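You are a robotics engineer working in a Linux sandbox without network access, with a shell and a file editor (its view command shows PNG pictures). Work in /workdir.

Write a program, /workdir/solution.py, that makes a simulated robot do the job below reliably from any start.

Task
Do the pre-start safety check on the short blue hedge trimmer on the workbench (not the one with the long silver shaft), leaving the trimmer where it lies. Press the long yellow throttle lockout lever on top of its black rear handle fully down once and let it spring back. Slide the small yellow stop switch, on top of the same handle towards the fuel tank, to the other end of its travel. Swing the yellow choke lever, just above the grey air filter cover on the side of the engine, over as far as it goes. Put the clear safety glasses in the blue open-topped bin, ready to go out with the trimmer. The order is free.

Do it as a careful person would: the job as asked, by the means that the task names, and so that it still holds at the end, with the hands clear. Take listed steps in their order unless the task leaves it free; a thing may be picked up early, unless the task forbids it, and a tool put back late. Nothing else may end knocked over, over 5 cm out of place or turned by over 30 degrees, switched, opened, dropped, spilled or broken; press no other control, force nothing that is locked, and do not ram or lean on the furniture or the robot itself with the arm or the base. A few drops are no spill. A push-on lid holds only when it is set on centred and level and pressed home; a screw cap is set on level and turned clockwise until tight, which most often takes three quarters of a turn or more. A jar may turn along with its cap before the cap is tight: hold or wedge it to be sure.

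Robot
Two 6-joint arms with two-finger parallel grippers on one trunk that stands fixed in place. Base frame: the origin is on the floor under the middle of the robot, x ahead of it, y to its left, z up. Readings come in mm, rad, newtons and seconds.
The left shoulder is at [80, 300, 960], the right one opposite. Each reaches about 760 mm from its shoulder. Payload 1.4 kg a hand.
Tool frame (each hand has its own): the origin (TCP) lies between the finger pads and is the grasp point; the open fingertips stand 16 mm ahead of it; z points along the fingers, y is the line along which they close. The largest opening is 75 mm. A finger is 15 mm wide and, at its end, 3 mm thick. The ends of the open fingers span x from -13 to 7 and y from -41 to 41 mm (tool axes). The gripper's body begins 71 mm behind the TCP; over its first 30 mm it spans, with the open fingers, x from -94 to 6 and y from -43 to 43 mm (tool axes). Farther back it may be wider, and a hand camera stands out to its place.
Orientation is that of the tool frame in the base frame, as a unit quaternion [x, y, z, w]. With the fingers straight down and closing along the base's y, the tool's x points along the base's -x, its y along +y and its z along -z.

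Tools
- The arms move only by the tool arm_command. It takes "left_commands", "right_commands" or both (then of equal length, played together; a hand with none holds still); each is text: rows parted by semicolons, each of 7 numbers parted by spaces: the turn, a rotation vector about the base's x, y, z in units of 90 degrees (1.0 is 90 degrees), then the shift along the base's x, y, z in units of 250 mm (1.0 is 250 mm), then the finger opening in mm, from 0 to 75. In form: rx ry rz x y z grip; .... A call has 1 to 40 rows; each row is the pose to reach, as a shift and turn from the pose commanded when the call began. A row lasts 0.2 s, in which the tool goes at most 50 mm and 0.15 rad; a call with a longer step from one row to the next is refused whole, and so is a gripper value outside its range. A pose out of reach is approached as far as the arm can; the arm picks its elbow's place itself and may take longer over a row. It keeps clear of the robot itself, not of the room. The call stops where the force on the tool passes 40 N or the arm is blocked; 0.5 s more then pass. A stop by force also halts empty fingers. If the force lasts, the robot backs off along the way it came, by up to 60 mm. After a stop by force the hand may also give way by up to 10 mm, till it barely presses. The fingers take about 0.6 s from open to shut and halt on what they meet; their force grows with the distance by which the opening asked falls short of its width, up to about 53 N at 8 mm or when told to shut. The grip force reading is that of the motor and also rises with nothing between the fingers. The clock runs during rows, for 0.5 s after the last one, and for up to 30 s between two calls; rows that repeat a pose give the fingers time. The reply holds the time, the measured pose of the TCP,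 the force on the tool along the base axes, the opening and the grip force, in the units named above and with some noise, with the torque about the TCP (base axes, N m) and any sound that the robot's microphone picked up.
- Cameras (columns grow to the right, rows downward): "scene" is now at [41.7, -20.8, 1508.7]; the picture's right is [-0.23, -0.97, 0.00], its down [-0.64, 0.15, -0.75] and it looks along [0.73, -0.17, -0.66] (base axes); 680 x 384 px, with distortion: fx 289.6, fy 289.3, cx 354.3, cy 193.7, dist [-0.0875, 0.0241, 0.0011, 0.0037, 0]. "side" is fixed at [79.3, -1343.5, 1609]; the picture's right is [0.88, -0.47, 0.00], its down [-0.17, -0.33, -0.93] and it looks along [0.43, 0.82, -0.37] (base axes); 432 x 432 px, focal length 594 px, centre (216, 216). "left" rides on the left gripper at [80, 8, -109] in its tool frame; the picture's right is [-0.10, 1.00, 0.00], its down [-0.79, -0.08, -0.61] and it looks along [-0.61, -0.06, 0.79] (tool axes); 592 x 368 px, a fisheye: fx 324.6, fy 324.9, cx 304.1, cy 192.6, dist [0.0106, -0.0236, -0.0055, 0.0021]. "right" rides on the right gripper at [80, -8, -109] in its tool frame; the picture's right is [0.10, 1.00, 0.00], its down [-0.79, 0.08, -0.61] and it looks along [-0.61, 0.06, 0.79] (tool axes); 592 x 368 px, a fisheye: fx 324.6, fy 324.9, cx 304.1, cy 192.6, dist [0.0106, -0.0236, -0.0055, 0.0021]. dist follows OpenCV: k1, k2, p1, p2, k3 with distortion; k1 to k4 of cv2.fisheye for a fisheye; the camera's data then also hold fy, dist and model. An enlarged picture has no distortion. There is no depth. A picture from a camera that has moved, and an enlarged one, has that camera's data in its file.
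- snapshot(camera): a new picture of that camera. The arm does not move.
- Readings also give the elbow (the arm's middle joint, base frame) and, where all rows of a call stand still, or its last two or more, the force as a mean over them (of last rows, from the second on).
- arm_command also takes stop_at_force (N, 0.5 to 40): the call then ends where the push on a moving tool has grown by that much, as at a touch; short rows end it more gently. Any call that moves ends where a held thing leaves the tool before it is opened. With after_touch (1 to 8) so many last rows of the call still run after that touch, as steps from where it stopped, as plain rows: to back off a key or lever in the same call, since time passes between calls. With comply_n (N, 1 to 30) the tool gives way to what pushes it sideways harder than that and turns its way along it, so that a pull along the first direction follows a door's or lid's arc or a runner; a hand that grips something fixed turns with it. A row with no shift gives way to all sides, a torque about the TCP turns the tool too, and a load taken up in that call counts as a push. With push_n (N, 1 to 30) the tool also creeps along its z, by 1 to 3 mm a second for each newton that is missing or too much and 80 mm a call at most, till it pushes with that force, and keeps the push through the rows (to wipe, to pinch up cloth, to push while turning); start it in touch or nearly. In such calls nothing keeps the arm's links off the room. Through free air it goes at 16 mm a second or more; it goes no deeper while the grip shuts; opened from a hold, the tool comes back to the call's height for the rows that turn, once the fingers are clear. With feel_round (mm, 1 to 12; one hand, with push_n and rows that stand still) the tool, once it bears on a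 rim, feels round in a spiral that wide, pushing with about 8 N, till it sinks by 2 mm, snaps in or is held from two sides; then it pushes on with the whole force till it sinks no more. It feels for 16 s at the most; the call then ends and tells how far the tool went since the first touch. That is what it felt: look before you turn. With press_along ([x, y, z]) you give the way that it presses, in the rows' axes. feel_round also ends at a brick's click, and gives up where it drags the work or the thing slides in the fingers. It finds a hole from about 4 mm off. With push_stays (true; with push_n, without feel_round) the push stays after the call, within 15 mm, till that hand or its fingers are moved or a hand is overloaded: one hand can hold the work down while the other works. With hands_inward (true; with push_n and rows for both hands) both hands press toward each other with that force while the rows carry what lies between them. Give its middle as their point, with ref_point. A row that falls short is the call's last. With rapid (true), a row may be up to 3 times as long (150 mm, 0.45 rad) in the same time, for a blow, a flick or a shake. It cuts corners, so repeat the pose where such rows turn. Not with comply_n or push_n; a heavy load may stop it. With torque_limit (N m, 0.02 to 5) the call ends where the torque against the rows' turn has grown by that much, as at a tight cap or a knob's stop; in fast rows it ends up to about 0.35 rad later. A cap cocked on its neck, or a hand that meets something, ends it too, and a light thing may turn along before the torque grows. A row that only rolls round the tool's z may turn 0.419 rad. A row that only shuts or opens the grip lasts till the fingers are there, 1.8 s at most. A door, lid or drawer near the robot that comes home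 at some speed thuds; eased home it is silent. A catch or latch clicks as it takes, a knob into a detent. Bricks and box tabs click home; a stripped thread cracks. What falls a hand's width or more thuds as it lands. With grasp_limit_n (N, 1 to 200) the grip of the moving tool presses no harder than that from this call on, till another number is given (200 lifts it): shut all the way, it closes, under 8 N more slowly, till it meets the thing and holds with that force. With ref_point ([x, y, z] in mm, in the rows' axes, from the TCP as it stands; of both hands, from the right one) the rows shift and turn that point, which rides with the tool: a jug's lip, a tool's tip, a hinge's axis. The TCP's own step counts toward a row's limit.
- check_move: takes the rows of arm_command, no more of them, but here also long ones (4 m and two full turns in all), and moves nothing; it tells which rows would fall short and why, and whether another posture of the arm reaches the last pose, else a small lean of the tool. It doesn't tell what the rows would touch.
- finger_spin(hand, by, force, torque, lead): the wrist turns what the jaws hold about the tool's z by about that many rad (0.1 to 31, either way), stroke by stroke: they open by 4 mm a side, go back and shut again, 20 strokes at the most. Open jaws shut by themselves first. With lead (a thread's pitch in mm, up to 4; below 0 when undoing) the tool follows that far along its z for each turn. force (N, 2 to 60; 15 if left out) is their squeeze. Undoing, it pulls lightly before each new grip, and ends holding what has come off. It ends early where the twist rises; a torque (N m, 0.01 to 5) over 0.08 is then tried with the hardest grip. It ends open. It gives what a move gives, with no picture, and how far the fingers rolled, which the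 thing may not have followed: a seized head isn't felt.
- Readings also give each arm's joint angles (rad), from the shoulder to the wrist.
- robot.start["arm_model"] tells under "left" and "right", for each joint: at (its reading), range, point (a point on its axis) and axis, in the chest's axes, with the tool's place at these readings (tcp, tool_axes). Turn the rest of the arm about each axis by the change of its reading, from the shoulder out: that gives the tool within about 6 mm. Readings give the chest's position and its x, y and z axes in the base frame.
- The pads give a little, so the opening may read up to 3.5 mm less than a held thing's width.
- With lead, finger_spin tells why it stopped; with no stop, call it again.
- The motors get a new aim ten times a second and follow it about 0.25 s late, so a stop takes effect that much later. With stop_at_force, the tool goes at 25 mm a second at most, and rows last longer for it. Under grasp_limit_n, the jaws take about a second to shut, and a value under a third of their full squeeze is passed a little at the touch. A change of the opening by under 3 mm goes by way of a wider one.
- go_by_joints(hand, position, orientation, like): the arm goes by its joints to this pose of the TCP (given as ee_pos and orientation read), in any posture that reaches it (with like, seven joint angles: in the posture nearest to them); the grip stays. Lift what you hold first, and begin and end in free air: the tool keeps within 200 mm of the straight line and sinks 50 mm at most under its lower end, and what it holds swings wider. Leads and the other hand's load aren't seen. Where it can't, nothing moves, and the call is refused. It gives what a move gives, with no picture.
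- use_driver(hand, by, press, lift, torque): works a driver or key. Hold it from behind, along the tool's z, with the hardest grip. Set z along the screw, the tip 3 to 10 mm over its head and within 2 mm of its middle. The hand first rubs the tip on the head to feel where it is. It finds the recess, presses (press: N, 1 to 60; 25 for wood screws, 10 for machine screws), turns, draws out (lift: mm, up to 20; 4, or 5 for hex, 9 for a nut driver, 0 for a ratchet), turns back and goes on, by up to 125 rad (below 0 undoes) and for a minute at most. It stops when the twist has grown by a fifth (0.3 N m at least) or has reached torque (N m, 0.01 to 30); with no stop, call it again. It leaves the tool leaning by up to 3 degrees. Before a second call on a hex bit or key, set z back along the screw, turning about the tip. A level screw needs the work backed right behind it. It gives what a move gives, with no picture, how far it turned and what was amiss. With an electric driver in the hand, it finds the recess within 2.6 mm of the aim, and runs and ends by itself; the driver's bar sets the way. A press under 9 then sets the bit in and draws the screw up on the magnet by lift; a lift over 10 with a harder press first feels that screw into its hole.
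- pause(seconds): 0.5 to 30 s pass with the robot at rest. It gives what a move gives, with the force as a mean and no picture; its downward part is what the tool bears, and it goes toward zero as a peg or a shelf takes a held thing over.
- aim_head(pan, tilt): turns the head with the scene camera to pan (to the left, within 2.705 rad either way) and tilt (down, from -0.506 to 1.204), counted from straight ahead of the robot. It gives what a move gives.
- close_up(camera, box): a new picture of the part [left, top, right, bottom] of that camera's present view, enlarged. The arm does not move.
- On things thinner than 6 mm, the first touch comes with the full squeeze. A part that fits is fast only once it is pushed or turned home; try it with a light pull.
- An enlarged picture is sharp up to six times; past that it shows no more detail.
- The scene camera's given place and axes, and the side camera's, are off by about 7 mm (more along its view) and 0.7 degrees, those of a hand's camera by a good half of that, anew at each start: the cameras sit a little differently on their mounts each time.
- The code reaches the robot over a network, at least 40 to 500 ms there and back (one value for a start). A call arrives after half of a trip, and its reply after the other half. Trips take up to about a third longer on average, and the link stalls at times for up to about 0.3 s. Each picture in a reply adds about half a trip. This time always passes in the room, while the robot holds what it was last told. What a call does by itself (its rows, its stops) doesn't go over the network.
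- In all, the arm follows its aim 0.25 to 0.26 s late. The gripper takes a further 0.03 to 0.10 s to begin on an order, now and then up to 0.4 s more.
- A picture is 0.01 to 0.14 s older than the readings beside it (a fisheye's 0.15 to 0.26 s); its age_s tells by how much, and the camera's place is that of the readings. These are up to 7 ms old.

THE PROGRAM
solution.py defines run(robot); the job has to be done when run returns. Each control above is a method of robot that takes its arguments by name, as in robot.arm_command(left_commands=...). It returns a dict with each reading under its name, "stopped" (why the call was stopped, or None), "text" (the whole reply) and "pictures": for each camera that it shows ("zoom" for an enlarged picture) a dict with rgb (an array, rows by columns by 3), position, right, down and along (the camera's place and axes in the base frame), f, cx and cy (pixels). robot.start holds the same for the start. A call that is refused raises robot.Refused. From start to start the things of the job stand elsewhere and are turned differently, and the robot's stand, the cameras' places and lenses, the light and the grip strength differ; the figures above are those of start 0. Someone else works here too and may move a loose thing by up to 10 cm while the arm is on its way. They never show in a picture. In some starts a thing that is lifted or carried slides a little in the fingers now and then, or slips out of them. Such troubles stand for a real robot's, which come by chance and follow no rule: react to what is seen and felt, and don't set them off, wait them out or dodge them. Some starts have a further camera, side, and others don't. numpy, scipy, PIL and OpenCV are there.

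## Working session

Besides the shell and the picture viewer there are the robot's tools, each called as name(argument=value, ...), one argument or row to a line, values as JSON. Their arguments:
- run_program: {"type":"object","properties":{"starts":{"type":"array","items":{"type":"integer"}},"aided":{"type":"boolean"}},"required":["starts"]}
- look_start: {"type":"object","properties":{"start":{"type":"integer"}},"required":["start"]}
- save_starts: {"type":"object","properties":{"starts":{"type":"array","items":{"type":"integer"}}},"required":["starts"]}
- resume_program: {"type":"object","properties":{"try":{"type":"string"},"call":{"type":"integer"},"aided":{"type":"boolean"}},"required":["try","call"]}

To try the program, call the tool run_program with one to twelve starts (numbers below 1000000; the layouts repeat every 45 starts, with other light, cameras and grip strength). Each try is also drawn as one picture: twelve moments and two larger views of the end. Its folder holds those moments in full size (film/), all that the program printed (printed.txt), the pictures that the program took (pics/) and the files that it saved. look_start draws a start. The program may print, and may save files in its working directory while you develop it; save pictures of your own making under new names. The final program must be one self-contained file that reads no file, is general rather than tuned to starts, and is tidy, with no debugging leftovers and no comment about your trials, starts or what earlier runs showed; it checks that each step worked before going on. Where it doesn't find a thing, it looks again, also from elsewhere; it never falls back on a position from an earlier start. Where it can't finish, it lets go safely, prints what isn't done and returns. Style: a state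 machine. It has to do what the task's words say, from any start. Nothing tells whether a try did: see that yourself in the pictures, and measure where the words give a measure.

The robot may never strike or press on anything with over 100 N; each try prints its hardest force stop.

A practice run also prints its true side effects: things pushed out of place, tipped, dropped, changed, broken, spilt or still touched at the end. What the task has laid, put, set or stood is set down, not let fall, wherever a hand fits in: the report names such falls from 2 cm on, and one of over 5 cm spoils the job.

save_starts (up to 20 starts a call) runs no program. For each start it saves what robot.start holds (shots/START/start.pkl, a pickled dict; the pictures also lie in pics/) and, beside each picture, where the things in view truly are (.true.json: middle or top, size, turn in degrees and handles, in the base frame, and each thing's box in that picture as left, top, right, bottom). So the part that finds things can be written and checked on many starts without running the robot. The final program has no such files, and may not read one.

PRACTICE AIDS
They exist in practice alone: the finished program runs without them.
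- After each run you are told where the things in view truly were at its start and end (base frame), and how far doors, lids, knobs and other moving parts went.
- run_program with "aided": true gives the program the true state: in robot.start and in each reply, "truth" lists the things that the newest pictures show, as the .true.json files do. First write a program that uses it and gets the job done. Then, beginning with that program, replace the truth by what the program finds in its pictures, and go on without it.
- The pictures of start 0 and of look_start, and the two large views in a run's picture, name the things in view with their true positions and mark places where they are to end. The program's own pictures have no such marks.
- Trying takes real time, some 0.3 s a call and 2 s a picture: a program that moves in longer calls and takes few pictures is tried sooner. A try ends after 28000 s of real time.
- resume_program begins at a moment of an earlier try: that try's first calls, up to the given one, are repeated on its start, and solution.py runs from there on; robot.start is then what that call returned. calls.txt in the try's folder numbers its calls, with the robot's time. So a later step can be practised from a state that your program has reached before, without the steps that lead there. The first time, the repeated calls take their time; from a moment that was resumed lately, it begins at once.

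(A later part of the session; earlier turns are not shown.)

```bash
cd /workdir/dev && cat src/20_trimmer.py src/25_things.py
```

```text
# ---------------------------------------------------------------- the trimmer
#
# Its frame: origin on the bench under the fuel cap, y towards the rear handle, x away from the
# air filter's side.

SCREWS = vec([-14.2, 211.3, 80.4, 3.8, 1], [-14.5, 191.4, 20.2, 3.8, 1], [-14.8, 91.0, 17.3, 2.6, 1],
             [-18.0, 31.8, 23.7, 4.6, 1], [-18.0, 3.3, 23.5, 4.6, 1], [-17.8, 48.0, 84.2, 2.6, 1],
             [-14.7, 103.4, 129.0, 2.4, 1], [-15.0, 86.0, 131.4, 3.6, 1], [-55.3, -163.8, 166.0, 3, -1],
             [-49.0, -172.6, 126.5, 3, -1], [-49.5, -173.1, 57.5, 3, -1], [-55.6, -53.6, 145.7, 3, -1])
HANDLE_TOP = vec([62, 145], [85, 141.5], [100, 138], [118, 134], [150, 125.5], [170, 117])
LEVER_PIVOT, LEVER_TRAVEL = vec(0, 105, 126), 9.0
SWITCH_TRAVEL = 11 * unit(vec(0, -0.99, 0.15))
CHOKE_PIVOT, CHOKE_TRAVEL = vec(-58, -117, 145.3), 45.0
ENGINE = vec(-55, 55, -186, -30, 30, 181)
TRIMMER_BOXES = vec(ENGINE, [-45, 45, -135, -35, 0, 200], [-62, 15, -62, 8, 190, 212],
                    [-100, -55, -166, -84, 0, 140], [-112, -100, -135, -113, 90, 118],
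                    [-48, 48, -40, 48, 0, 130], [-24, 24, -24, 24, 0, 152], [-16, 16, 45, 70, 0, 145],
                    [-16, 16, 70, 170, 0, 120], [-16, 16, 170, 225, 0, 115],
                    [-125, 125, -262, -205, 0, 212], [-70, 70, -310, -170, 0, 160])


def prism(profile, half_width):
    return vec(*[[x, y, z] for y, z in profile for x in (-half_width, half_width)])


def column(plan, low, high):
    return vec(*[[x, y, z] for x, y in plan for z in (low, high)])


def handle_top(y):
    return np.interp(y, *HANDLE_TOP.T)


COVER = column([(side * x, y) for side in (-1, 1) for x, y in
                [(33.5, -30.2), (53.8, -50.4), (53.8, -173.8), (42.4, -184.5)]], 160.2, 178.8)
PARTS = {    # the corners of each part's core and the radius by which it is rounded
    "cap": (column([turn("z", a)[:2, 0] * 22.6 for a in range(0, 360, 10)], 131.5, 150.5), 0.8),
    "knob": (box_corners([-105.2, -124.0, 103.7], [3.3, 1.2, 11], -30), 2.5),
    "trigger": (prism([(114.1, 93.4), (112.1, 84.5), (108.9, 76.5), (87.2, 96.7)], 4.3), 1.5),
    "lever": (prism([(117.3, 133), (140.3, 133.4), (151.6, 131.4), (160.2, 128.4), (163, 125.5),
                     (164.7, 116.2)], 3.5), 2.0),
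    "switch": (box_corners([0, 79.9, 145], [4.4, 3.0, 2.2], -8.6), 1.3),
    "choke": (box_corners([-64.7, -130.5, 145.3], [8.2, 13.4, 3.5]), 1.3),
}


def part_pose(name, state):
    """Where a part sits in the trimmer after this share of its travel."""
    home = Pose(np.eye(3), np.zeros(3))
    if name == "lever":
        return home.turned(turn("x", -LEVER_TRAVEL * state), LEVER_PIVOT)
    if name == "choke":
        return home.turned(turn("z", -CHOKE_TRAVEL * state), CHOKE_PIVOT)
    return home.shifted(SWITCH_TRAVEL * state)


def part_cues(view, pose, name, state, reach):
    corners, radius = PARTS[name]
    points, normals = outline(view, pose, part_pose(name, state)(corners))
    heights = points[:, 2]
    clear = {"trigger": heights < 92, "choke": heights > 145, "knob": heights > 0,
             "cap": ~behind_boxes(pose.local(view.eye), points - [0, 3, 0], ENGINE[None])
             }.get(name, heights + radius > handle_top(points[:, 1]) + 2)
    return line_cues(view, pose, points[clear], normals[clear], view.yellow_edges, reach, radius)


def cover_cues(view, pose, reach):
    """The two ends and the near lower edge of the engine's blue cover."""
    points, normals = outline(view, pose, COVER, 3)
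    ends = (points[:, 2] > 161) & (points[:, 2] < 177)
    lower = grid_of([-53.8], np.arange(-170, -52, 6), [160.2])
    points = np.vstack([points[ends], lower])
    normals = np.vstack([normals[ends], across(view, pose, lower, vec(0, 1, 0))])
    return line_cues(view, pose, points, normals, view.blue_edges, reach, 1.5)


def trimmer_cues(states):
    """The cues of the fixed parts and of the controls whose states are given."""
    def find(view, pose, reach):
        parts = {"cap": 0, "knob": 0, "trigger": 0, **states}
        return np.vstack([disc_cues(view, pose, SCREWS, reach), cover_cues(view, pose, reach)]
                         + [part_cues(view, pose, name, state, reach) for name, state in parts.items()])
    return find


def trimmer_marks(view, softness):
    yellow = vec([-22, 0, 141], [-18, 12, 141], [-18, -10, 141], [-108, -120, 111], [-108, -124, 104],
                 [-108, -128, 97], [-73, -123, 147], [-73, -136, 147], [-5, 140, 132], [-5, 153, 129],
                 [-5, 76, 146], [-5, 104, 88])
    black = vec([-14, 72, 120], [-14, 95, 116], [-14, 125, 120], [-14, 150, 104], [-14, 175, 97],
                [-14, 203, 62], [-14, 191, 38], [-14, 150, 20], [-14, 110, 20], [-14, 60, 24], [-14, 58, 90])
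    blue = grid_of([-55], np.linspace(-140, -55, 6), [164, 175])
    return [(blur(yellowness(view.rgb), softness), yellow), (blur(darkness(view.rgb), softness), black),
            (blur(blueness(view.rgb), softness), blue)]


# ---------------------------------------------------------------- the glasses
#
# Their frame: origin on the bench under the middle of the folded glasses, x along them, y towards
# the temples.

def curve(count, *knots):
    """Points along a smooth curve through the knots, each followed by its tangent."""
    spline, along = CubicSpline(np.linspace(0, 1, len(knots)), knots), np.linspace(0.02, 0.98, count)
    return np.c_[spline(along), unit(spline(along, 1))]


def mirrored(*knots):
    return np.vstack([vec(*knots[:0:-1]) * [-1, 1, 1], knots])


BROW = curve(27, *mirrored([0, -18.9, 41.8], [26.6, -16.1, 41.9], [49, -5.4, 42], [68, 11.9, 42.1]))
NOSE = curve(7, *mirrored([0, -16.4, 26.1], [5.4, -16.2, 23.1], [10, -15.9, 13.3], [12.1, -15.5, 7]))
TEMPLES = np.vstack([curve(8, [-66, 28.7, 34.1], [-22, 30.6, 33.4]), curve(7, [62, 21.9, 33.9], [22, 23.2, 33.1])])
TEMPLE_ENDS = np.vstack([curve(12, [-19, 30.7, 33], [2, 30.8, 29.5], [24, 31.3, 20], [41, 32.2, 6.1]),
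                         curve(12, [19, 23.2, 33], [-2, 24.5, 29.5], [-24, 25.7, 20.3], [-41, 25.8, 6.8])])
WHITE_PARTS = np.vstack([BROW, NOSE, TEMPLES])
LENS_FOOT = np.c_[BROW[::2, :2], np.interp(np.abs(BROW[::2, 0]), [0, 15, 35, 55, 68], [20, 2, 0, 6, 20])]
GLASSES = np.vstack([BROW[::2, :3], LENS_FOOT, TEMPLES[::2, :3], TEMPLE_ENDS[1::2, :3],
                     box_corners([0, 16, 31], [71, 5, 10])])
GLASSES_MIDDLE = vec(0, 3, 25)


def ridges(view, scale):
    """How much each pixel looks like a thin white line and like a thin black one."""
    disc = cv2.getStructuringElement(cv2.MORPH_ELLIPSE, (2 * int(5 * scale + 1) + 1,) * 2)
    white = cv2.morphologyEx(np.log(view.rgb.min(-1) + 10), cv2.MORPH_TOPHAT, disc)
    black = cv2.morphologyEx(np.log(view.rgb.max(-1) + 10), cv2.MORPH_BLACKHAT, disc)
    return 8 * blur(white, scale), 3 * blur(black, 1.3 * scale)


def glasses_marks(images, softness):
    white, black = (blur(cv2.dilate(ramp(image, 0.6, 2), np.ones((int(2 * softness) | 1,) * 2)), softness / 2)
                    for image in images)
    return [(white, BROW[1::3, :3]), (white, TEMPLES[::2, :3]), (black, TEMPLE_ENDS[1::2, :3])]


def glasses_cues(images):
    def find(view, pose, reach):
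        return np.vstack([line_cues(view, pose, parts[:, :3], across(view, pose, parts[:, :3], parts[:, 3:]),
                                    functools.partial(sample, image), reach, weight=1)
                          for image, parts in zip(images, (WHITE_PARTS, TEMPLE_ENDS))])
    return find


# ---------------------------------------------------------------- the bin
#
# Its frame: origin on the bench under its middle, y away from its low end.

def bin_edges(x, front, back, top, low, corner):
    """Points along the bin's outer edges: place, tangent and the radius of the rounding there."""
    a, b, c = x - corner, front + corner, back - corner
    edges = [([-a, back, z], [a, back, z], 0) for z in (0, top)] + [([-a, front, z], [a, front, z], 0) for z in (0, low)]
    for side in (-1, 1):
        edges += [([side * x, b, z], [side * x, c, z], 0) for z in (0, top)]
        edges += [([side * a, y, 0], [side * a, y, top], corner) for y in (b, c)]
    return vec(*[[*point, *unit(np.subtract(end, start)), radius] for start, end, radius in edges
                 for point in np.linspace(start, end, 12)[1:-1]])


BIN_EDGES = bin_edges(73.6, -117, 117, 123.8, 64.5, 6)
BIN_FLOOR = 3.0
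BIN_WALLS = vec([-74, -70, -117, 117, 0, 124], [70, 74, -117, 117, 0, 124], [-74, 74, 113, 117, 0, 124],
                [-74, 74, -117, -113, 0, 65], [-74, -63, -117, -113, 0, 124], [63, 74, -117, -113, 0, 124],
                [-74, 74, 106, 117, 98, 118])
BIN_BOXES = np.vstack([BIN_WALLS, [-74, 74, -117, 117, 0, BIN_FLOOR]])
BIN_BLOCK = vec([-75, 75, -118, 118, 0, 125])


def bin_outline(view, pose):
    """The points of the bin's edges that show against the room, and their outward directions there."""
    eye, (points, tangents, radii) = pose.local(view.eye), np.split(BIN_EDGES, [3, 6], 1)
    aside = unit(np.cross(tangents, points - eye))
    left, right = (behind_boxes(eye, eye + 4 * (points + side * aside * (radii + 6) - eye), BIN_BOXES)
                   for side in (-1, 1))
    outward = aside * np.where(left, 1, -1)[:, None]
    return (points + outward * radii)[left != right], outward[left != right]


def bin_cues(view, pose, reach):
    points, outward = bin_outline(view, pose)
    normals = unit(view.project(pose(points + outward)) - view.project(pose(points)))
    return line_cues(view, pose, points, normals, view.blue_edges, reach, weight=1)
```

```bash
cd /workdir/dev && cat src/30_arm.py src/40_job.py
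```

```text
# ---------------------------------------------------------------- arms
#
# A posture is six joint angles in degrees: swing, shoulder, elbow, wrist pitch, wrist yaw, roll.

LIMITS = vec([-145, 145], [-60, 115], [22, 172], [-85, 85], [-85, 85], [-115, 115])
SHOULDER, UPPER_ARM, FOREARM, WRIST_LINK = vec(20, 0, 0), vec(0, 0, 264), vec(-60, 0, 245), vec(0, 0, 74)
WRIST = vec(-44, 0, -166.3)    # where the last two joints meet, in the tool frame
TIP = vec(6, 0, 16)            # the lower corner of the shut fingertips, in the tool frame
HAND_CAMERA = vec(80, 0, -109)
PLAY = vec(0.13, 0.4, 0.32, 0.32, 0.24, 0.2)    # how far each joint trails its aim through friction
FOLDED, RAISED = (-17, 83, 79, 0, 0), (-17, 83, -5, 0, 0)


def at_tip(axes, tip):
    return Pose(axes, tip - axes @ TIP)


def hand_spheres(gap):
    """The hand as spheres [x, y, z, radius] in the tool frame."""
    finger = [(13, [1], 3), (0, [3, -9], 3), (-15, [1, -12, -24], 5),
              (-35, [-4, -25, -45], 10), (-58, [-8, -35, -60, -80], 15)]
    spheres = [[x, side * (gap / 2 + half), z, half]
               for z, xs, half in finger for x in xs for side in (-1, 1)]
    spheres += [[x, y, -86, 20] for x in (-78, -44, -10) for y in (-32, 0, 32)]
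    spheres += [[-44, 0, z, 36] for z in (-120, -145, -166)]
    spheres += [[80, 0, -112, 26], [45, 0, -118, 14], [15, 0, -118, 14]]
    return np.array(spheres, float)


def between(a, b, share):
    return Pose(rotation(rotvec_of(b.R @ a.R.T) * share) @ a.R, a.p + (b.p - a.p) * share)


def rows_needed(a, b, step):
    return max(norm(b.p - a.p) / step, norm(rotvec_of(b.R @ a.R.T)) / min(0.115, step / 150))


class Arm:
    """One arm with its gripper and camera; poses are given as the readings give them."""

    def __init__(self, robot, side):
        self.robot, self.side = robot, side
        self.base = robot.start["chest position"] + vec(60, 300 if side == "left" else -300, 0)
        self.camera_shift = np.zeros(3)
        self.lead = np.zeros(6)
        self.read(robot.start)
        self.grip = float(np.clip(self.gap, 0, 75))

    def forward(self, q):
        """The tool's pose in this posture, and the places of the elbow and the two wrist joints."""
        q = np.moveaxis(q, -1, 0)
        plane = turn("z", q[0])
        pitches = plane @ turn("y", np.cumsum(q[1:4], 0))
        links = [axes @ link for axes, link in zip(pitches, (UPPER_ARM, FOREARM, WRIST_LINK))]
        joints = self.base + plane @ SHOULDER + np.cumsum(links, 0)
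        axes = pitches[-1] @ turn("x", q[4]) @ turn("z", q[5])
        return Pose(axes, joints[-1] - axes @ WRIST), joints

    def posture_at(self, pose):
        """The posture that puts the tool there, whatever the joints' limits; NaN if too far."""
        wrist = pose(WRIST) - self.base
        back = turn("z", -bearing(wrist))
        axes = back @ pose.R
        pitch = (bearing(axes[..., ::-2, 2]) + 60) % 360 - 60
        yaw, roll = -np.degrees(np.arcsin(np.clip(axes[..., 1, 2], -1, 1))), bearing(axes[..., 1, 1::-1])
        end = apply(back, wrist) - SHOULDER - turn("y", pitch) @ WRIST_LINK
        a, b, c = norm(UPPER_ARM), norm(FOREARM), norm(end)
        cosine = (c * c - a * a - b * b) / (2 * a * b)
        bend = np.arccos(np.where(np.abs(cosine) < 1, cosine, np.nan))
        shoulder = bearing(end[..., ::-2]) - np.degrees(np.arctan2(b * np.sin(bend), a + b * np.cos(bend)))
        elbow = np.degrees(bend) - bearing(FOREARM[::-2])
        return np.stack([bearing(wrist), shoulder, elbow, pitch - shoulder - elbow, yaw, roll], -1)

    def ease(self, pose):
        """How many degrees the tightest joint has to spare there; below zero if out of reach."""
        q = self.posture_at(pose)
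        return np.nan_to_num(np.minimum(q - LIMITS[:, 0], LIMITS[:, 1] - q).min(-1), nan=-90)

    def pointing_at(self, point):
        """The pose that brings the fingertips nearest to the point by the wrist alone."""
        q, wrist = self.posture_at(self.pose), np.eye(6)[3:5]
        slope = np.stack([self.forward(q + e)[0](TIP) - self.pose(TIP) for e in wrist], 1)
        return self.forward(q + np.linalg.lstsq(slope, point - self.pose(TIP), rcond=None)[0] @ wrist)[0]

    def spheres(self, pose, gap):
        """The hand and forearm as centres in the base frame and radii."""
        hand = hand_spheres(gap)
        elbow, end, wrist = self.forward(self.posture_at(pose))[1]
        forearm = np.stack([*np.linspace(wrist, end, 3), *np.linspace(end, elbow, 6)[1:]], -2)
        return np.concatenate([pose(hand[:, :3]), forearm], -2), np.r_[hand[:, 3], np.full(8, 38)]

    def read(self, reply):
        own = {key[len(self.side) + 1:]: value for key, value in reply.items()
               if key.startswith(self.side + "_")}
        self.pose = Pose(Rotation.from_quat(own["orientation"]).as_matrix(), own["ee_pos"])
        self.force = np.array(own["wrist_force"], float)
        self.gap = own["finger_gap"]

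    def lead_on(self, poses):
        """The poses with each joint led a little in the way that it turns, to make up for friction."""
        aims, first, q = [], self.lead, self.posture_at(self.pose)
        for pose in poses:
            q, before = self.posture_at(pose), q
            if np.isfinite(q - before).all():
                play = PLAY + vec(0, 0.6, 0, 0, 0, 0) * max(0, np.sin(np.radians(q[1])))
                self.lead = np.clip(self.lead + 3 * (q - before), -play, play)
                pose = self.forward(q + self.lead - first)[0]
            aims.append(pose)
        return aims

    def play(self, poses, grip=None, **options):
        """Runs the poses as rows. Returns why the arm was stopped, or None."""
        self.grip = self.grip if grip is None else grip
        origin, poses = self.pose, self.lead_on(poses)
        for first in range(0, len(poses), 40):
            part = poses[first:first + 40]
            rows = [np.r_[rotvec_of(pose.R @ origin.R.T) / (np.pi / 2), (pose.p - origin.p) / 250,
                          self.grip] for pose in part]
            text = "; ".join(" ".join(f"{value:.5f}" for value in row) for row in rows)
            reply = self.robot.arm_command(**{self.side + "_commands": text}, **options)
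            self.read(reply)
            self.reply = reply  #DEV
            if "out of reach" in reply["text"] or reply["stopped"]: print("  !!", reply["stopped"], [l for l in reply["text"].split("\n") if "out of reach" in l])  #DEV
            if reply["stopped"]:
                return reply["stopped"]
            origin = part[-1]
        return None

    def move(self, *goals, step=35, hold=0, **options):
        """Straight through the goals, at most `step` mm a row."""
        poses = [self.pose]
        for goal in goals:
            start = poses[-1]
            count = max(1, int(np.ceil(rows_needed(start, goal, step))))
            poses += [between(start, goal, (i + 1) / count) for i in range(count)]
        return self.play(poses[1:] + poses[-1:] * hold, **options)

    def path(self, *postures):
        """The tool's poses on the way through the postures, evenly by the joints."""
        poses, q = [], self.posture_at(self.pose)
        for goal in np.array(postures, float):
            coarse = [self.forward(q + (goal - q) * share)[0] for share in np.linspace(0, 1, 9)]
            count = int(np.ceil(8 * max(rows_needed(a, b, 38) for a, b in zip(coarse, coarse[1:])) + 1e-6))
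            poses += [self.forward(q + (goal - q) * (i + 1) / count)[0] for i in range(count)]
            q = goal
        return poses

    def look(self):
        """A picture from the hand's camera, with the part that the hand covers marked blind."""
        reply = self.robot.snapshot(camera=self.side)
        LAST["truth"] = reply.get("truth", [])  #DEV
        view = View(reply["pictures"][self.side])
        view.eye = view.eye + self.pose.R @ self.camera_shift
        mask_hand(view, self.pose, self.gap)
        return view


def mask_hand(view, tool, gap):
    finger = vec([7, 0, 16], [-5, 0, 16], [7, 3, 16], [7, 11, -15], [7, 0, -50], [7, 30, -50],
                 [-75, 0, -50], [-75, 30, -50])
    parts = [(finger + [0, gap / 2, 0]) * [1, side, 1] for side in (-1, 1)]
    parts.append(box_corners([-44, 0, -80], [50, 24 + gap / 2, 10]))
    for corners in parts:
        hull = cv2.convexHull(view.project(tool(corners)).round().astype(np.int32))
        cv2.fillConvexPoly(view.blind, hull, 1)
        cv2.polylines(view.blind, [hull], True, 1, 8)


def camera_shift(view, tool, gap):
    """How far the hand's camera sits off its given place, judged by the two open fingertips."""
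    shade, rows, sides = np.log(view.rgb[..., 1] + 10), [], []
    size = int(9 * view.pixels_per_mm(tool.p))
    for side in (-1, 1):
        underside = (vec([6, 0, 16], [6, 2, 16], [7, 10, -20], [7, 0, -20]) + [0, gap / 2, 0]) * [1, side, 1]
        corners = view.project(tool(underside))
        apex = corners[:2].mean(0)
        pattern = np.full((2 * size + 1, 2 * size + 1), 255, np.uint8)
        cv2.fillConvexPoly(pattern, (16 * (corners - apex + size)).astype(np.int32), 0, cv2.LINE_AA, 4)
        around = span(2.2 * size, 1)
        patch = cv2.getRectSubPix(shade, (len(around), len(around)), apex.tolist())
        scores = cv2.matchTemplate(patch, pattern.astype(np.float32), cv2.TM_CCOEFF_NORMED)
        peak = peak_of(scores)
        if peak is None or scores.max() < 0.6:
            return None
        ray = view.rays(apex + peak - (len(scores) - 1) / 2)[0] @ tool.R
        self_check.append((apex + peak - (len(scores) - 1) / 2, corners-apex, scores.max()))  #DEV
        rows.append(np.eye(3) - np.outer(ray, ray))
        sides.append(rows[-1] @ (underside[:2].mean(0) - tool.local(view.eye)))
    return np.linalg.lstsq(np.vstack(rows), np.concatenate(sides), rcond=None)[0]
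self_check = []  #DEV


# ---------------------------------------------------------------- the job

def viewpoint(target, heading, rise, distance):
    """The tool's pose whose camera has the target just clear of the fingertips, seen from `rise` degrees."""
    axes = tool_axes(heading, rise + 20)
    eye = target - distance * tool_axes(heading, rise)[:, 2]
    return Pose(axes, eye - axes @ HAND_CAMERA)


class Job:
    def __init__(self, robot):
        self.robot = robot
        self.arms = {side: Arm(robot, side) for side in ("left", "right")}
        self.obstacles = {}    # name: (pose, boxes)
        self.states = {"lever": 0.0, "switch": 0.0, "choke": 0.0}
        self.trimmer = None    # as the head sees it
        self.near = None       # as the working hand sees it

    # ---- moving about

    def clearance(self, arm, pose, gap=75):
        centres, radii = arm.spheres(pose, gap)
        return min((box_distance(place.local(centres), boxes) - radii).min()
                   for place, boxes in self.obstacles.values())

    def travel(self, arm, posture, grip=None):
        """To the posture, by the most direct of a few ways that keeps well clear of things."""
        swing = arm.posture_at(arm.pose)[0]
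        ways = [[posture], [(posture[0], *FOLDED), posture], [(swing, *FOLDED), (posture[0], *FOLDED), posture]]
        path = max((arm.path(*way) for way in ways),
                   key=lambda poses: min(60, *(self.clearance(arm, pose) for pose in poses)))
        if arm.play(path, grip):
            raise Trouble(f"the {arm.side} arm was stopped on its way")

    def calibrate(self, arm):
        """Holds the open hand up against the ceiling to find where its camera sits."""
        for swing in (0, 25, -25):
            self.travel(arm, (self.trimmer.yaw + swing, *RAISED), 75)
            picture = self.robot.close_up(camera=arm.side, box=[174, 20, 434, 280])["pictures"]["zoom"]
            shift = camera_shift(View(picture), arm.pose, arm.gap)
            if shift is not None and norm(shift) < 20:
                arm.camera_shift = shift
                print("shift", arm.side, shift.round(1))  #DEV
                return
        raise Trouble(f"the {arm.side} camera does not show the fingertips")

    # ---- following the trimmer with a hand's camera

    def track(self, arm, target, reach=0, moving=None):
        """Fits the trimmer to a new picture, searching up to `reach` mm from where it was."""
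        view = arm.look()
        cues = trimmer_cues({name: state for name, state in self.states.items() if name != moving})
        pivot = self.near(target)
        fits = [refine(view, self.near, cues, reaches, pivot, slack)
                for reaches, slack in (((3, 2, 2), (2, 0.7)), ((7, 4, 2, 2), (4, 1.5)))]
        if reach:
            marks = trimmer_marks(view, 3 * view.pixels_per_mm(pivot))
            for depth in span(reach, 15):
                shifts = grid_of(span(reach, 4), span(reach, 4), [depth]) @ view.axes
                guess = best_match(view, marks, self.near, shifts)[0]
                fits.append(refine(view, guess, cues, (8, 5, 3, 2), pivot, (15, 4 if reach > 20 else 1.5)))
        pose, agreeing = max(fits, key=lambda fit: fit[1][:, 6].sum())
        found = cues(view, pose, 4)[:, 6].sum()
        self.log(arm, view, pose, agreeing, found)  #DEV
        if agreeing[:, 6].sum() < max(20, 0.55 * found):
            raise Trouble("the trimmer was not recognised from the hand")
        self.near = pose
        self.obstacles["trimmer"] = pose, TRIMMER_BOXES
        return view

    def tip(self, arm):
        return self.near.local(arm.pose(TIP))

    def bring(self, arm, goal, tolerance, grip=None, step=15):
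        """Brings the hand to a pose in the trimmer's frame, correcting by sight."""
        def error():
            return goal(TIP) - self.tip(arm)

        strain = np.zeros(3)
        for attempt in range(15):
            before = norm(error())
            pose = arm.pointing_at(self.near(goal(TIP)))
            if attempt == 0 or (np.abs(self.near.local(pose(TIP)) - goal(TIP)) > 0.8 * tolerance).any():
                pose = self.near @ goal
                print("   full", end="")  #DEV
            arm.move(pose, step=step, grip=grip)
            strain = strain + error() if norm(error()) > 0.7 * before else np.zeros(3)
            print("   err", error().round(1))  #DEV
            if norm(strain) > 14:
                arm.move(arm.pose.shifted(-self.near.R @ strain))
                break
            if attempt % 3 == 2 or (np.abs(error()) < 0.8 * tolerance).all():
                view = self.track(arm, goal(TIP))
                if (np.abs(error()) < tolerance).all():
                    return view
        raise Trouble("the hand could not be lined up")

    def size_up(self, arm, target, grip):
        """Looks at this point of the trimmer from a safe distance."""
        point = self.near(target)
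        for rise, distance in itertools.product((20, 10, 30), (330, 380, 290, 450)):
            pose = viewpoint(point, bearing(point - arm.base), rise, distance)
            if arm.ease(pose) > 8 and self.clearance(arm, pose) > 60:
                self.travel(arm, arm.posture_at(pose), grip)
                return self.track(arm, target, 45)
        raise Trouble("there is no place to look at the trimmer from")

    def log(self, arm, view, pose, agreeing, found):  #DEV
        import pickle  #DEV
        d = self.near.inverse() @ pose; tip = pose.local(arm.pose(TIP)); R = pose.R.T @ arm.pose.R  #DEV
        print(f" L{len(LOG)} w={agreeing[:, 6].sum():.0f}/{found:.0f} s{(agreeing[:, 6] > 1).sum() // 2} j={norm(d(tip) - tip):.1f}/{np.degrees(norm(rotvec_of(d.R))):.1f} tip={tip.round(1)} h={bearing(R[:, 2]):.0f} dip={-np.degrees(np.arcsin(R[2, 2])):.0f} gap={arm.gap}", *TRUE(self.robot).values())  #DEV
        LOG.append(dict(view={k: (v.astype(np.uint8) if k == 'rgb' else v) for k, v in view.__dict__.items() if 'edges' not in k}, pose=(pose.R, pose.p), prior=(self.near.R, self.near.p), tool=(arm.pose.R, arm.pose.p), gap=arm.gap, states=dict(self.states), truth=TRUE(self.robot)))  #DEV
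        pickle.dump(LOG, open("log.pkl", "wb"))  #DEV
LOG = []  #DEV
LAST = {}  #DEV
def TRUE(robot):  #DEV
    return {t["name"].split()[-2]: t.get("now") for t in LAST.get("truth", []) if t["name"].split()[-2] in ("lockout", "stop", "choke")}  #DEV
```

```bash
cd /workdir/dev && cat e7.py e10.py pl0.py truth.py gl0.py bn1.py ov.py lg.py full.py reg.py; ls ../ ../runs ../shots | head -120
```

```text
def setup(robot):
    J=Job(robot); v=View(robot.start['pictures']['scene'])
    P,sc=search_bench(v,trimmer_marks(v,2),Pose(np.eye(3),[0,0,BENCH_Z]),grid_of(np.arange(350,950,12),np.arange(-750,750,12),[0]),span(60,10),12)
    J.trimmer=J.near=P; J.obstacles={'trimmer':(P,TRIMMER_BOXES),'bench':(P,vec([-245,700,-1200,900,-40,0]))}
    a=J.arms['left']; a.move(Pose(a.pose.R,np.r_[a.pose.p[:2]-[15,0],1010])); a.play(a.path((a.posture_at(a.pose)[0],*FOLDED)))
    J.calibrate(a); return J,a
def run(robot):
    J,a=setup(robot); tr=J.track
    def soft(*x,**k):
        try: return tr(*x,**k)
        except Trouble: print('   LOST')
    J.track=soft
    J.size_up(a,vec(-60,-100,120),75)
    R=tool_axes(-3,15)
    def at(p): return at_tip(R,vec(*p)+R[:,1]*np.sign(R[1,1])*37.5)
    J.travel(a,a.posture_at(J.near@at((-135,-144,172)))); J.track(a,vec(-65,-130,145),15)
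    J.bring(a,at((-97,-146,154)),vec(6,3,3))
    J.bring(a,at((-82,-147.3,146.5)),vec(3.5,1,1.5),step=8)
    J.bring(a,at((-66.5,-147.6,145.5)),vec(2.5,2,2),step=6)
    print('push')
    for d in [(0,5,0)]*3+[(-3,2,0)]*7+[(0,5,0)]*2:
        a.move(a.pose.shifted(J.near.R@d),step=4); print(a.reply['left_wrist_force'],a.reply['left_wrist_torque']); J.track(a,vec(-65,-130,145),moving='choke')

def run(robot):
    J=Job(robot); a=J.arms['left']; a.camera_shift=vec(-2.1,3.5,3.6); a.grip=75
    J.near=Pose(NEAR[0],NEAR[1]); tr=J.track
    def soft(*x,**k):
        try: return tr(*x,**k)
        except Trouble: print('   LOST')
    J.track=soft
    for d in [(0,18,0),(0,14,0)]+[(-3,2,0)]*8:
        a.move(a.pose.shifted(J.near.R@d),step=4); print(a.reply['left_wrist_force'],a.reply['left_wrist_torque']); J.track(a,vec(-65,-130,145),moving='choke')
NEAR= ([[0.9998455815131574, 0.016361098997687833, 0.006413077904039075], [-0.01618781702958466, 0.9995256522443078, -0.026199715368830492], [-0.006838692011788904, 0.02609185591672043, 0.9996361574825057]], [696.7960936465423, 175.42005862438924, 919.7833184072938])
from sol import *
import truth as tr, time, sys
class Rb: pass
def tp(t): return Pose(turn('z',t['yaw']),[*t['centre'][:2],920])
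def clearance(obst,centres,radii):
    return np.min([(box_distance(P.local(centres),B)-radii).min(-1) for P,B in obst],0)
def lens_grasps(xs=(0,30,45,54)):
    out=[]
    for x in sorted({*xs,*[-x for x in xs]}):
        k=np.argmin(np.abs(BROW[:,0]-x)); p,t=BROW[k,:3],BROW[k,3:]
        for flip in (0,180):
            for dip in (45,60,75,90,105,120,135):
                R=tool_axes(bearing(t)+flip,dip); out.append((Pose(R,vec(p[0],p[1],34)),(round(p[0]),flip,dip)))
    return out
rng=np.random.default_rng(0)
def hand_poses(arm,B,obst,N=60000):
    az=bearing(B.p-arm.base)-B.yaw
    tips=rng.uniform([-62,-110,15],[62,105,130],(N,3)); 
    R=turn('z',az)@turn('y',rng.uniform(95,195,N))@turn('x',rng.uniform(-55,55,N))@turn('z',rng.uniform(-112,112,N))
    H=at_tip(R,tips); H=H[arm.ease(B@H)>6][:12000]
    c=clearance(obst,*arm.spheres(B@H,20)); return H[c>6],c[c>6]
if __name__=='__main__':
  for s in map(int,sys.argv[1:]) if sys.argv[1:] else range(45):
    t0=time.time(); T=tr.truth(s); r=Rb(); r.start=tr.start(s); o,R,yaw=tr.frame(T); P=Pose(R,o); G=tp(T['safety glasses']); B=tp(T['parts bin'])
    obst=[(P,TRIMMER_BOXES),(P,vec([-245,700,-1200,900,-40,0])),(B,BIN_BOXES)]; arm=Arm(r,'right')
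    H,c=hand_poses(arm,B,obst); best=[]
    for g,tag in lens_grasps():
      for lean in (0,20,-20):
        gl=g.turned(rotation(np.radians(lean)*np.cross(UP,g.R[:,1])),g.p); pose=G@gl
        if arm.ease(pose)<6 or arm.ease(pose.backed(70))<0 or clearance(obst,*arm.spheres(pose,22))<8: continue
        pts=H(g.local(np.vstack([GLASSES,GLASSES_MIDDLE]))); ok=(np.abs(pts[...,0]).max(1)<66)&(np.abs(pts[...,1]).max(1)<107)&(pts[...,2].min(1)>-2)
        if ok.any(): i=np.flatnonzero(ok)[pts[ok,-1,2].argmin()]; best.append((round(pts[i,-1,2]-BIN_FLOOR-25),round(pts[i,:,2].min()-3),tag,lean,arm.posture_at(B@H[i]).round().astype(int).tolist()))
        break
    best.sort(); print(s,len(c),len(best),best[:1],[b[0] for b in best if b[3]==0][:1],round(time.time()-t0,1))
import pickle,json,numpy as np,glob
def truth(s):
    T={}
    for f in glob.glob(f'/workdir/shots/{s}/pics/*.true.json'):
        for t in json.load(open(f))['things']: T[t['name'].replace('short hedge trimmer ','')]=t
    return T
def frame(T):
    c=T['choke lever']; l=T['throttle lockout lever']
    ax=-np.array(l['axis']); yaw=np.arctan2(ax[1],ax[0])
    R=np.array([[np.cos(yaw),-np.sin(yaw),0],[np.sin(yaw),np.cos(yaw),0],[0,0,1]])
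    o=np.array(l['pivot'])-R@np.array([0,105,126])
    return o,R,np.degrees(yaw)
def start(s): return pickle.load(open(f'/workdir/shots/{s}/start.pkl','rb'))
from ov import *
import pickle,sys
from scipy.interpolate import CubicSpline
from scipy.optimize import least_squares
def views(kinds):
    out=[]
    for r in ['011_start2','011_start5','011_start40','011_start18','012_start12','012_start31','012_start36','012_start15']:
        S=pickle.load(open(f'../runs/{r}/S.pkl','rb')); import truth as tr; T=tr.truth(int(r.split('start')[1]))
        for s in S:
            if s['kind'] in kinds: out.append((View(s['pic']),T,r))
    return out
def tp(t): return Pose(turn('z',t['yaw']),[*t['centre'][:2],920])
def ridges(v,scale):
    k=cv2.getStructuringElement(cv2.MORPH_ELLIPSE,(2*int(5*scale+1)+1,)*2)
    return [blur(cv2.morphologyEx(np.log(f(v.rgb,-1)+10),op,k),s*scale) for f,op,s in((np.min,cv2.MORPH_TOPHAT,1.0),(np.max,cv2.MORPH_BLACKHAT,1.3))]
M0={'arc':vec([0,-19.5,41.5],[25,-16,41.5],[50,-4.5,41.5],[68,12,41.5]),'nose':vec([0,-17,24],[5,-17,21.5],[9,-17,13],[12,-16,7]),
 'lw':vec([-68,28.6,34],[-20,28,33]),'rw':vec([64,22.5,34],[20,22.5,33]),'lb':vec([-18,28,33],[5,28,33],[28,31,26],[48,40,11]),'rb':vec([18,22.5,33],[-5,22.5,33],[-28,26,26],[-48,34,11])}
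def curves(M):
    o={}
    for n,p in M.items():
        if n in('arc','nose'): p=np.vstack([p[:0:-1]*[-1,1,1],p*np.r_[[[0,1,1]],np.ones((3,3))]])
        N={'arc':27,'nose':9,'lw':9,'rw':9}.get(n,14); t=np.linspace(0,1,len(p)); f=CubicSpline(t,p); u=np.linspace(.02,.98,N); o[n]=(f(u),unit(f(u,1)))
    return o
def cues_of(v,P,M,R,reach):
    out={}
    for n,(p,t) in curves(M).items():
        c=line_cues(v,P,p,across(v,P,p,t),lambda px:sample(R[n[1]=='b'],px)*(3 if n[1]=='b' else 8),reach); out[n]=([np.argmin(norm(p-x[:3])) for x in c],c)
    return out
if __name__=='__main__':
    V=views(['glasses']); Ps=[tp(T['safety glasses']) for v,T,r in V]; Rs=[ridges(v,v.pixels_per_mm(P.p)) for (v,_,_),P in zip(V,Ps)]; M=dict(M0)
    for i,(v,T,r) in enumerate(V):
        cv=curves(M); marks=[(blur(ramp(Rs[i][0],.1,.4),3),np.vstack([cv[n][0] for n in('arc','lw','rw')])),(blur(ramp(Rs[i][1],.2,.8),3),np.vstack([cv[n][0] for n in('lb','rb')]))]
        Ps[i],sc=best_match(v,marks,Ps[i],grid_of(span(30,2),span(30,2),[0])@v.axes); print(r,round(sc,2))
    names=list(M); cut=np.cumsum([M[n].size for n in names]); x0=np.concatenate([M[n].ravel() for n in names]); P0=list(Ps); x=np.r_[x0,np.zeros(6*len(V))]
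    def un(x): 
        return {n:a.reshape(-1,3) for n,a in zip(names,np.split(x[:cut[-1]],cut[:-1]))},[P.turned(rotation(np.radians(d[3:])),P([0,0,30])).shifted(d[:3]) for P,d in zip(P0,x[cut[-1]:].reshape(-1,6))]
    for reach in (7,5,3,2,2):
        M,Ps=un(x); C=[cues_of(v,P,M,R,reach) for (v,_,_),P,R in zip(V,Ps,Rs)]
        def res(x):
            M,Ps=un(x); cv=curves(M); e=[misfit(v,P,np.c_[cv[n][0][i],c[:,3:]]) for (v,_,_),P,cc in zip(V,Ps,C) for n,(i,c) in cc.items() if len(c)]
            pin=np.r_[M['lw'][0]-[-68,28.6,34],M['rw'][0,1:]-[22.5,34],M['arc'][0,1:]-[-19.3,41.7]]*3
            return np.r_[np.concatenate(e)/.6,pin,(x[:cut[-1]]-x0)/6,(x[cut[-1]:].reshape(-1,6)/[8,8,8,.6,.6,.8]).ravel()]
        r=least_squares(res,x,loss='soft_l1',max_nfev=8); x=r.x; print(reach,np.median(np.abs(r.fun[:500]))*.6,len(r.fun))
    M,Ps=un(x)
    for n in M: print(n,M[n].round(1).tolist())
    pickle.dump((M,[(P.R,P.p) for P in Ps]),open('gl.pkl','wb'))
    sheet([draw(v,P,np.vstack([c for _,c in cues_of(v,P,M,R,3).values()]),k=1,extra=[(P(np.vstack([p for p,_ in curves(M).values()])),(255,0,0))])[30:350,130:580] for (v,_,_),P,R in zip(V,Ps,Rs)],4)
from gl0 import *
import sol
V=views(['bin','area'])[:7]; Ps=[]
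for v,T,r in V:
    P=tp(T['parts bin']); 
    for _ in range(2): P,c=refine(v,P,bin_cues,(25,12,6,3),P([0,0,60]),(15,1))
    Ps.append(P); print(r,len(c),len(bin_outline(v,P)[0]),(P.p-tp(T['parts bin']).p).round(1))
p0=vec(72,-115,115,125,65,6); x=np.r_[p0,np.zeros(6*len(V))]
def un(x): return x[:6],[P.turned(rotation(np.radians(d[3:])),P([0,0,60])).shifted(d[:3]) for P,d in zip(Ps,x[6:].reshape(-1,6))]
for it in range(3):
    p,Q=un(x); C=[]
    for (v,_,_),P in zip(V,Q):
        E=bin_edges(*p); pts,out=bin_outline(v,P,E); n=unit(v.project(P(pts+out))-v.project(P(pts))); c=line_cues(v,P,pts,n,v.blue_edges,4)
        j=[np.argmin(norm(pts-a[:3])) for a in c]; i=[np.argmin(norm(E[:,:3]+out[k]*E[:,6:]-pts[k])) for k in j]; C.append((i,out[j],c))
    def res(x):
        p,Q=un(x); E=bin_edges(*p)
        e=[misfit(v,P,np.c_[E[i,:3]+o*E[i,6:],c[:,3:]]) for (v,_,_),P,(i,o,c) in zip(V,Q,C)]
        return np.r_[np.concatenate(e)/.5,(p[3]-125)*20,(p[1]+p[2])*20,(p-p0)/5,(x[6:].reshape(-1,6)/[15,15,15,1,1,1]).ravel()]
    r=least_squares(res,x,loss='soft_l1'); x=r.x; print(x[:6].round(1),np.median(np.abs(r.fun[:250]))*.5,np.percentile(np.abs(r.fun[:250]),90)*.5)
for (v,T,r),P in zip(V,un(x)[1]): print(r,((P.p-tp(T['parts bin']).p)@v.axes.T).round(1))
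from sol import *
from PIL import Image
def draw(view,pose,cues=None,states=None,k=2,rot=False,extra=()):
    im=cv2.resize(view.rgb.astype(np.uint8),None,fx=k,fy=k,interpolation=cv2.INTER_CUBIC)
    def dot(p,c,r=1):
        if np.abs(p).max()<1e4: cv2.circle(im,tuple(((p+.5)*k-.5).round().astype(int).tolist()),r,c,-1)
    if states is not None:
        for n,(c,r) in PARTS.items():
            P,N=outline(view,pose,part_pose(n,states.get(n,0))(c))
            for p in view.project(pose(P))+N*(r*view.pixels_per_mm(pose(P)))[:,None]: dot(p,(255,0,255))
        for p in view.project(pose(SCREWS[:,:3])): dot(p,(255,0,0),2)
    if cues is not None and len(cues):
        for c in cues:
            p=view.project(pose(c[:3])); q=p+c[3:5]*(c[5]-p@c[3:5]); cv2.line(im,tuple(((p+.5)*k-.5).round().astype(int).tolist()),tuple(((q+.5)*k-.5).round().astype(int).tolist()),(0,255,0),1); dot(p,(0,255,0))
    for P,c in extra:
        for p in view.project(P): dot(p,c)
    return im[::-1,::-1] if rot else im
def sheet(ims,cols,path='/workdir/dev/v.png',scale=1):
    h=max(i.shape[0] for i in ims); w=max(i.shape[1] for i in ims); W=np.zeros((h*((len(ims)+cols-1)//cols),w*cols,3),np.uint8)
    for i,m in enumerate(ims): W[(i//cols)*h:(i//cols)*h+m.shape[0],(i%cols)*w:(i%cols)*w+m.shape[1]]=m
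    if scale!=1: W=cv2.resize(W,None,fx=scale,fy=scale,interpolation=cv2.INTER_AREA)
    Image.fromarray(W).save(path); print(W.shape)
from ov import *
import pickle,sys
def load(run):
    L=pickle.load(open(f'/workdir/runs/{run}/log.pkl','rb'))
    for d in L:
        v=View.__new__(View); v.__dict__.update(d['view']); v.rgb=v.rgb.astype(np.float32); d['v']=v; d['P']=Pose(*d['pose']); d['T']=Pose(*d['tool'])
    return L
if __name__=='__main__':
    L=load(sys.argv[1]); ims=[]; k=3
    for i in map(int,sys.argv[2:]):
        d=L[i]; v=d['v']; im=draw(v,d['P'],None,d['states'],k=k,rot=True,extra=[(d['T']((TIP+[0,d['gap']/2,0])*[[1,1,1],[1,-1,1]]),(0,255,255))])
        ims.append(im[420:900,450:1250])
    sheet(ims,2)
from lg import *
L=load(sys.argv[1]); ims=[]
for i in map(int,sys.argv[2:]):
    d=L[i]; v=d['v']; im=draw(v,d['P'],trimmer_cues(d['states'])(v,d['P'],3),None,k=2,rot=True); b=cv2.resize(v.blind,None,fx=2,fy=2)[::-1,::-1]
    im=im.copy(); im[cv2.morphologyEx(b,cv2.MORPH_GRADIENT,np.ones((2,2)))>0]=(0,255,255); ims.append(im)
sheet(ims,2,scale=.7)
from lg import *
import sol,types,io,contextlib
def replay(run,show=True):
    L=load(run); J=Job.__new__(Job); J.obstacles={}; J.robot=None; out=[]
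    def log(arm,view,pose,ag,found): out.append((ag[:,6].sum(),found,(ag[:,6]>1).sum()//2,pose.local(arm.pose(TIP))))
    J.log=log
    for i,d in enumerate(L):
        v=d['v']; v.blind[:]=0; mask_hand(v,d['T'],d['gap'])
        arm=types.SimpleNamespace(look=lambda:v,pose=d['T'],gap=d['gap']); J.near=Pose(*d['prior']); J.states=d['states']
        old=d['P'].local(d['T'](TIP)); far=norm(old-np.clip(old,[-70,-130,100],[0,150,150]))
        try: J.track(arm,np.clip(old,[-65,-130,100],[0,150,145]),45 if far>100 else 15 if far>35 else 0,d.get('moving')); ok=''
        except Trouble: ok='LOST'
        w,f,s,t=out[-1]; print(f'{i}: {w:.0f}/{f:.0f} s{s} d={norm(t-old):.1f}{ok}',end=' | ')
    print()
if __name__=='__main__':
    for r in sys.argv[1:]: replay(r)
../:
__pycache__
dev
pics
runs
shots
solution.py
start0

../runs:
004_start0
005_start17
006_start17
007_start38
008_start38
009_start38
010_start2
011_start15
011_start18
011_start2
011_start23
011_start40
011_start5
012_start12
012_start15
012_start31
012_start36
013_start2
014_start2
015_start2
016_start2
017_start2
018_start2
019_start2
019_start5
020_start2
021_start2
022_start2
023_start2

../shots:
0
1
10
11
12
13
14
15
16
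17
18
19
2
20
21
22
23
24
25
26
27
28
29
3
30
31
32
33
34
35
36
37
38
39
4
40
41
42
43
44
45
46
47
48
49
5
6
7
8
9
```

```bash
cd /workdir && cat shots/0/pics/*scene.true.json 2>/dev/null | head -150; ls shots/0 shots/0/pics
```

```text
{"time_s": 0.0, "things": [{"name": "short hedge trimmer throttle lockout lever", "centre": [690.0, 194.0, 1046.0], "handles": [[690.0, 206.0, 1054.0]], "moves": "turns", "axis": [-1.0, 0.0, 0.0], "pivot": [690.0, 159.0, 1046.0], "now": -0.0, "shut_open": [0.0, 9.0], "box": [211, 176, 230, 185]}, {"name": "short hedge trimmer stop switch", "centre": [690.0, 135.0, 1065.0], "handles": [[690.0, 130.0, 1064.0]], "moves": "slides", "axis": [0.0, -0.99, 0.15], "now": -0.0, "shut_open": [0.0, 11.0]}, {"name": "short hedge trimmer choke lever", "centre": [628.0, -77.0, 1065.0], "handles": [[622.0, -88.0, 1068.0]], "moves": "turns", "axis": [0.0, 0.0, -1.0], "pivot": [632.0, -63.0, 1059.0], "now": 0.0, "shut_open": [0.0, 45.0], "box": [320, 171, 334, 180]}, {"name": "safety glasses", "centre": [502.0, -185.0, 941.0], "size": [144.0, 41.0, 43.0], "yaw": 76.0, "tilt": 0, "foot_top_z": [920.0, 963.0], "box": [351, 226, 410, 243]}, {"name": "parts bin", "centre": [656.0, -563.0, 982.0], "size": [150.0, 235.0, 125.0], "yaw": -96.0, "tilt": 0, "foot_top_z": [920.0, 1045.0], "handles": [[542.0, -552.0, 985.0]], "box": [446, 132, 536, 211]}, {"name": "safety glasses left temple", "centre": [471.0, -181.0, 947.0], "handles": [[471.0, -177.0, 952.0]], "moves": "turns", "axis": [0.0, 0.0, 1.0], "pivot": [458.0, -244.0, 954.0], "now": -0.0, "shut_open": [0.0, 88.0], "box": [360, 242, 409, 253]}, {"name": "safety glasses right temple", "centre": [480.0, -175.0, 947.0], "handles": [[478.0, -179.0, 952.0]], "moves": "turns", "axis": [0.0, 0.0, -1.0], "pivot":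 [498.0, -113.0, 954.0], "now": 0.0, "shut_open": [0.0, 88.0], "box": [352, 240, 399, 252]}, {"name": "short hedge trimmer throttle trigger", "centre": [690.0, 156.0, 1012.0], "handles": [[690.0, 161.0, 1003.0]], "moves": "turns", "axis": [1.0, 0.0, 0.0], "pivot": [690.0, 136.0, 1024.0], "now": -0.0, "shut_open": [0.0, 22.0], "box": [234, 187, 245, 195]}, {"name": "short hedge trimmer filter cover knob", "centre": [586.0, -71.0, 1023.0], "handles": [[582.0, -71.0, 1023.0]], "moves": "turns", "axis": [-1.0, 0.0, 0.0], "pivot": [592.0, -71.0, 1023.0], "now": 0.0, "shut_open": [0.0, 90.0], "box": [324, 194, 332, 203]}, {"name": "short hedge trimmer air filter cover", "centre": [601.0, -71.0, 1024.0], "handles": [[605.0, -105.0, 1023.0]], "moves": "turns", "axis": [0.0, 0.0, -1.0], "pivot": [620.0, -35.0, 920.0], "now": 0.0, "shut_open": [0.0, 100.0], "box": [310, 177, 341, 207]}, {"name": "short hedge trimmer primer bulb", "centre": [632.0, -18.0, 995.0], "handles": [[623.0, -18.0, 995.0]], "moves": "slides", "axis": [1.0, 0.0, 0.0], "now": -0.0, "shut_open": [0.0, 6.0]}, {"name": "short hedge trimmer spark plug boot", "centre": [655.0, -146.0, 1036.0], "handles": [[655.0, -149.0, 1033.0]], "moves": "turns", "axis": [-1.0, 0.0, 0.0], "pivot": [660.0, -135.0, 1078.0], "now": -0.0, "shut_open": [0.0, 38.0], "box": [348, 159, 356, 179]}, {"name": "short hedge trimmer fuel cap", "centre": [690.0, 54.0, 1062.0], "size": [48.0, 47.0, 21.0], "yaw": -90.0, "tilt": 0, "foot_top_z": [1051.0, 1072.0], "box": [264, 160, 284, 177]}, {"name": "short hedge trimmer starter handle", "centre": [645.0, 19.0, 1123.0], "handles": [[644.0, 21.0, 1125.0]], "moves": "slides", "axis": [-0.64, 0.64, 0.43], "now": -0.0, "shut_open": [0.0, 450.0], "box": [271, 149, 297, 164]}]}shots/0:
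pics
start.pkl

shots/0/pics:
000_left.json
000_left.png
000_left.true.json
000_right.json
000_right.png
000_right.true.json
000_scene.json
000_scene.png
000_scene.true.json
000_side.json
000_side.png
000_side.true.json
```

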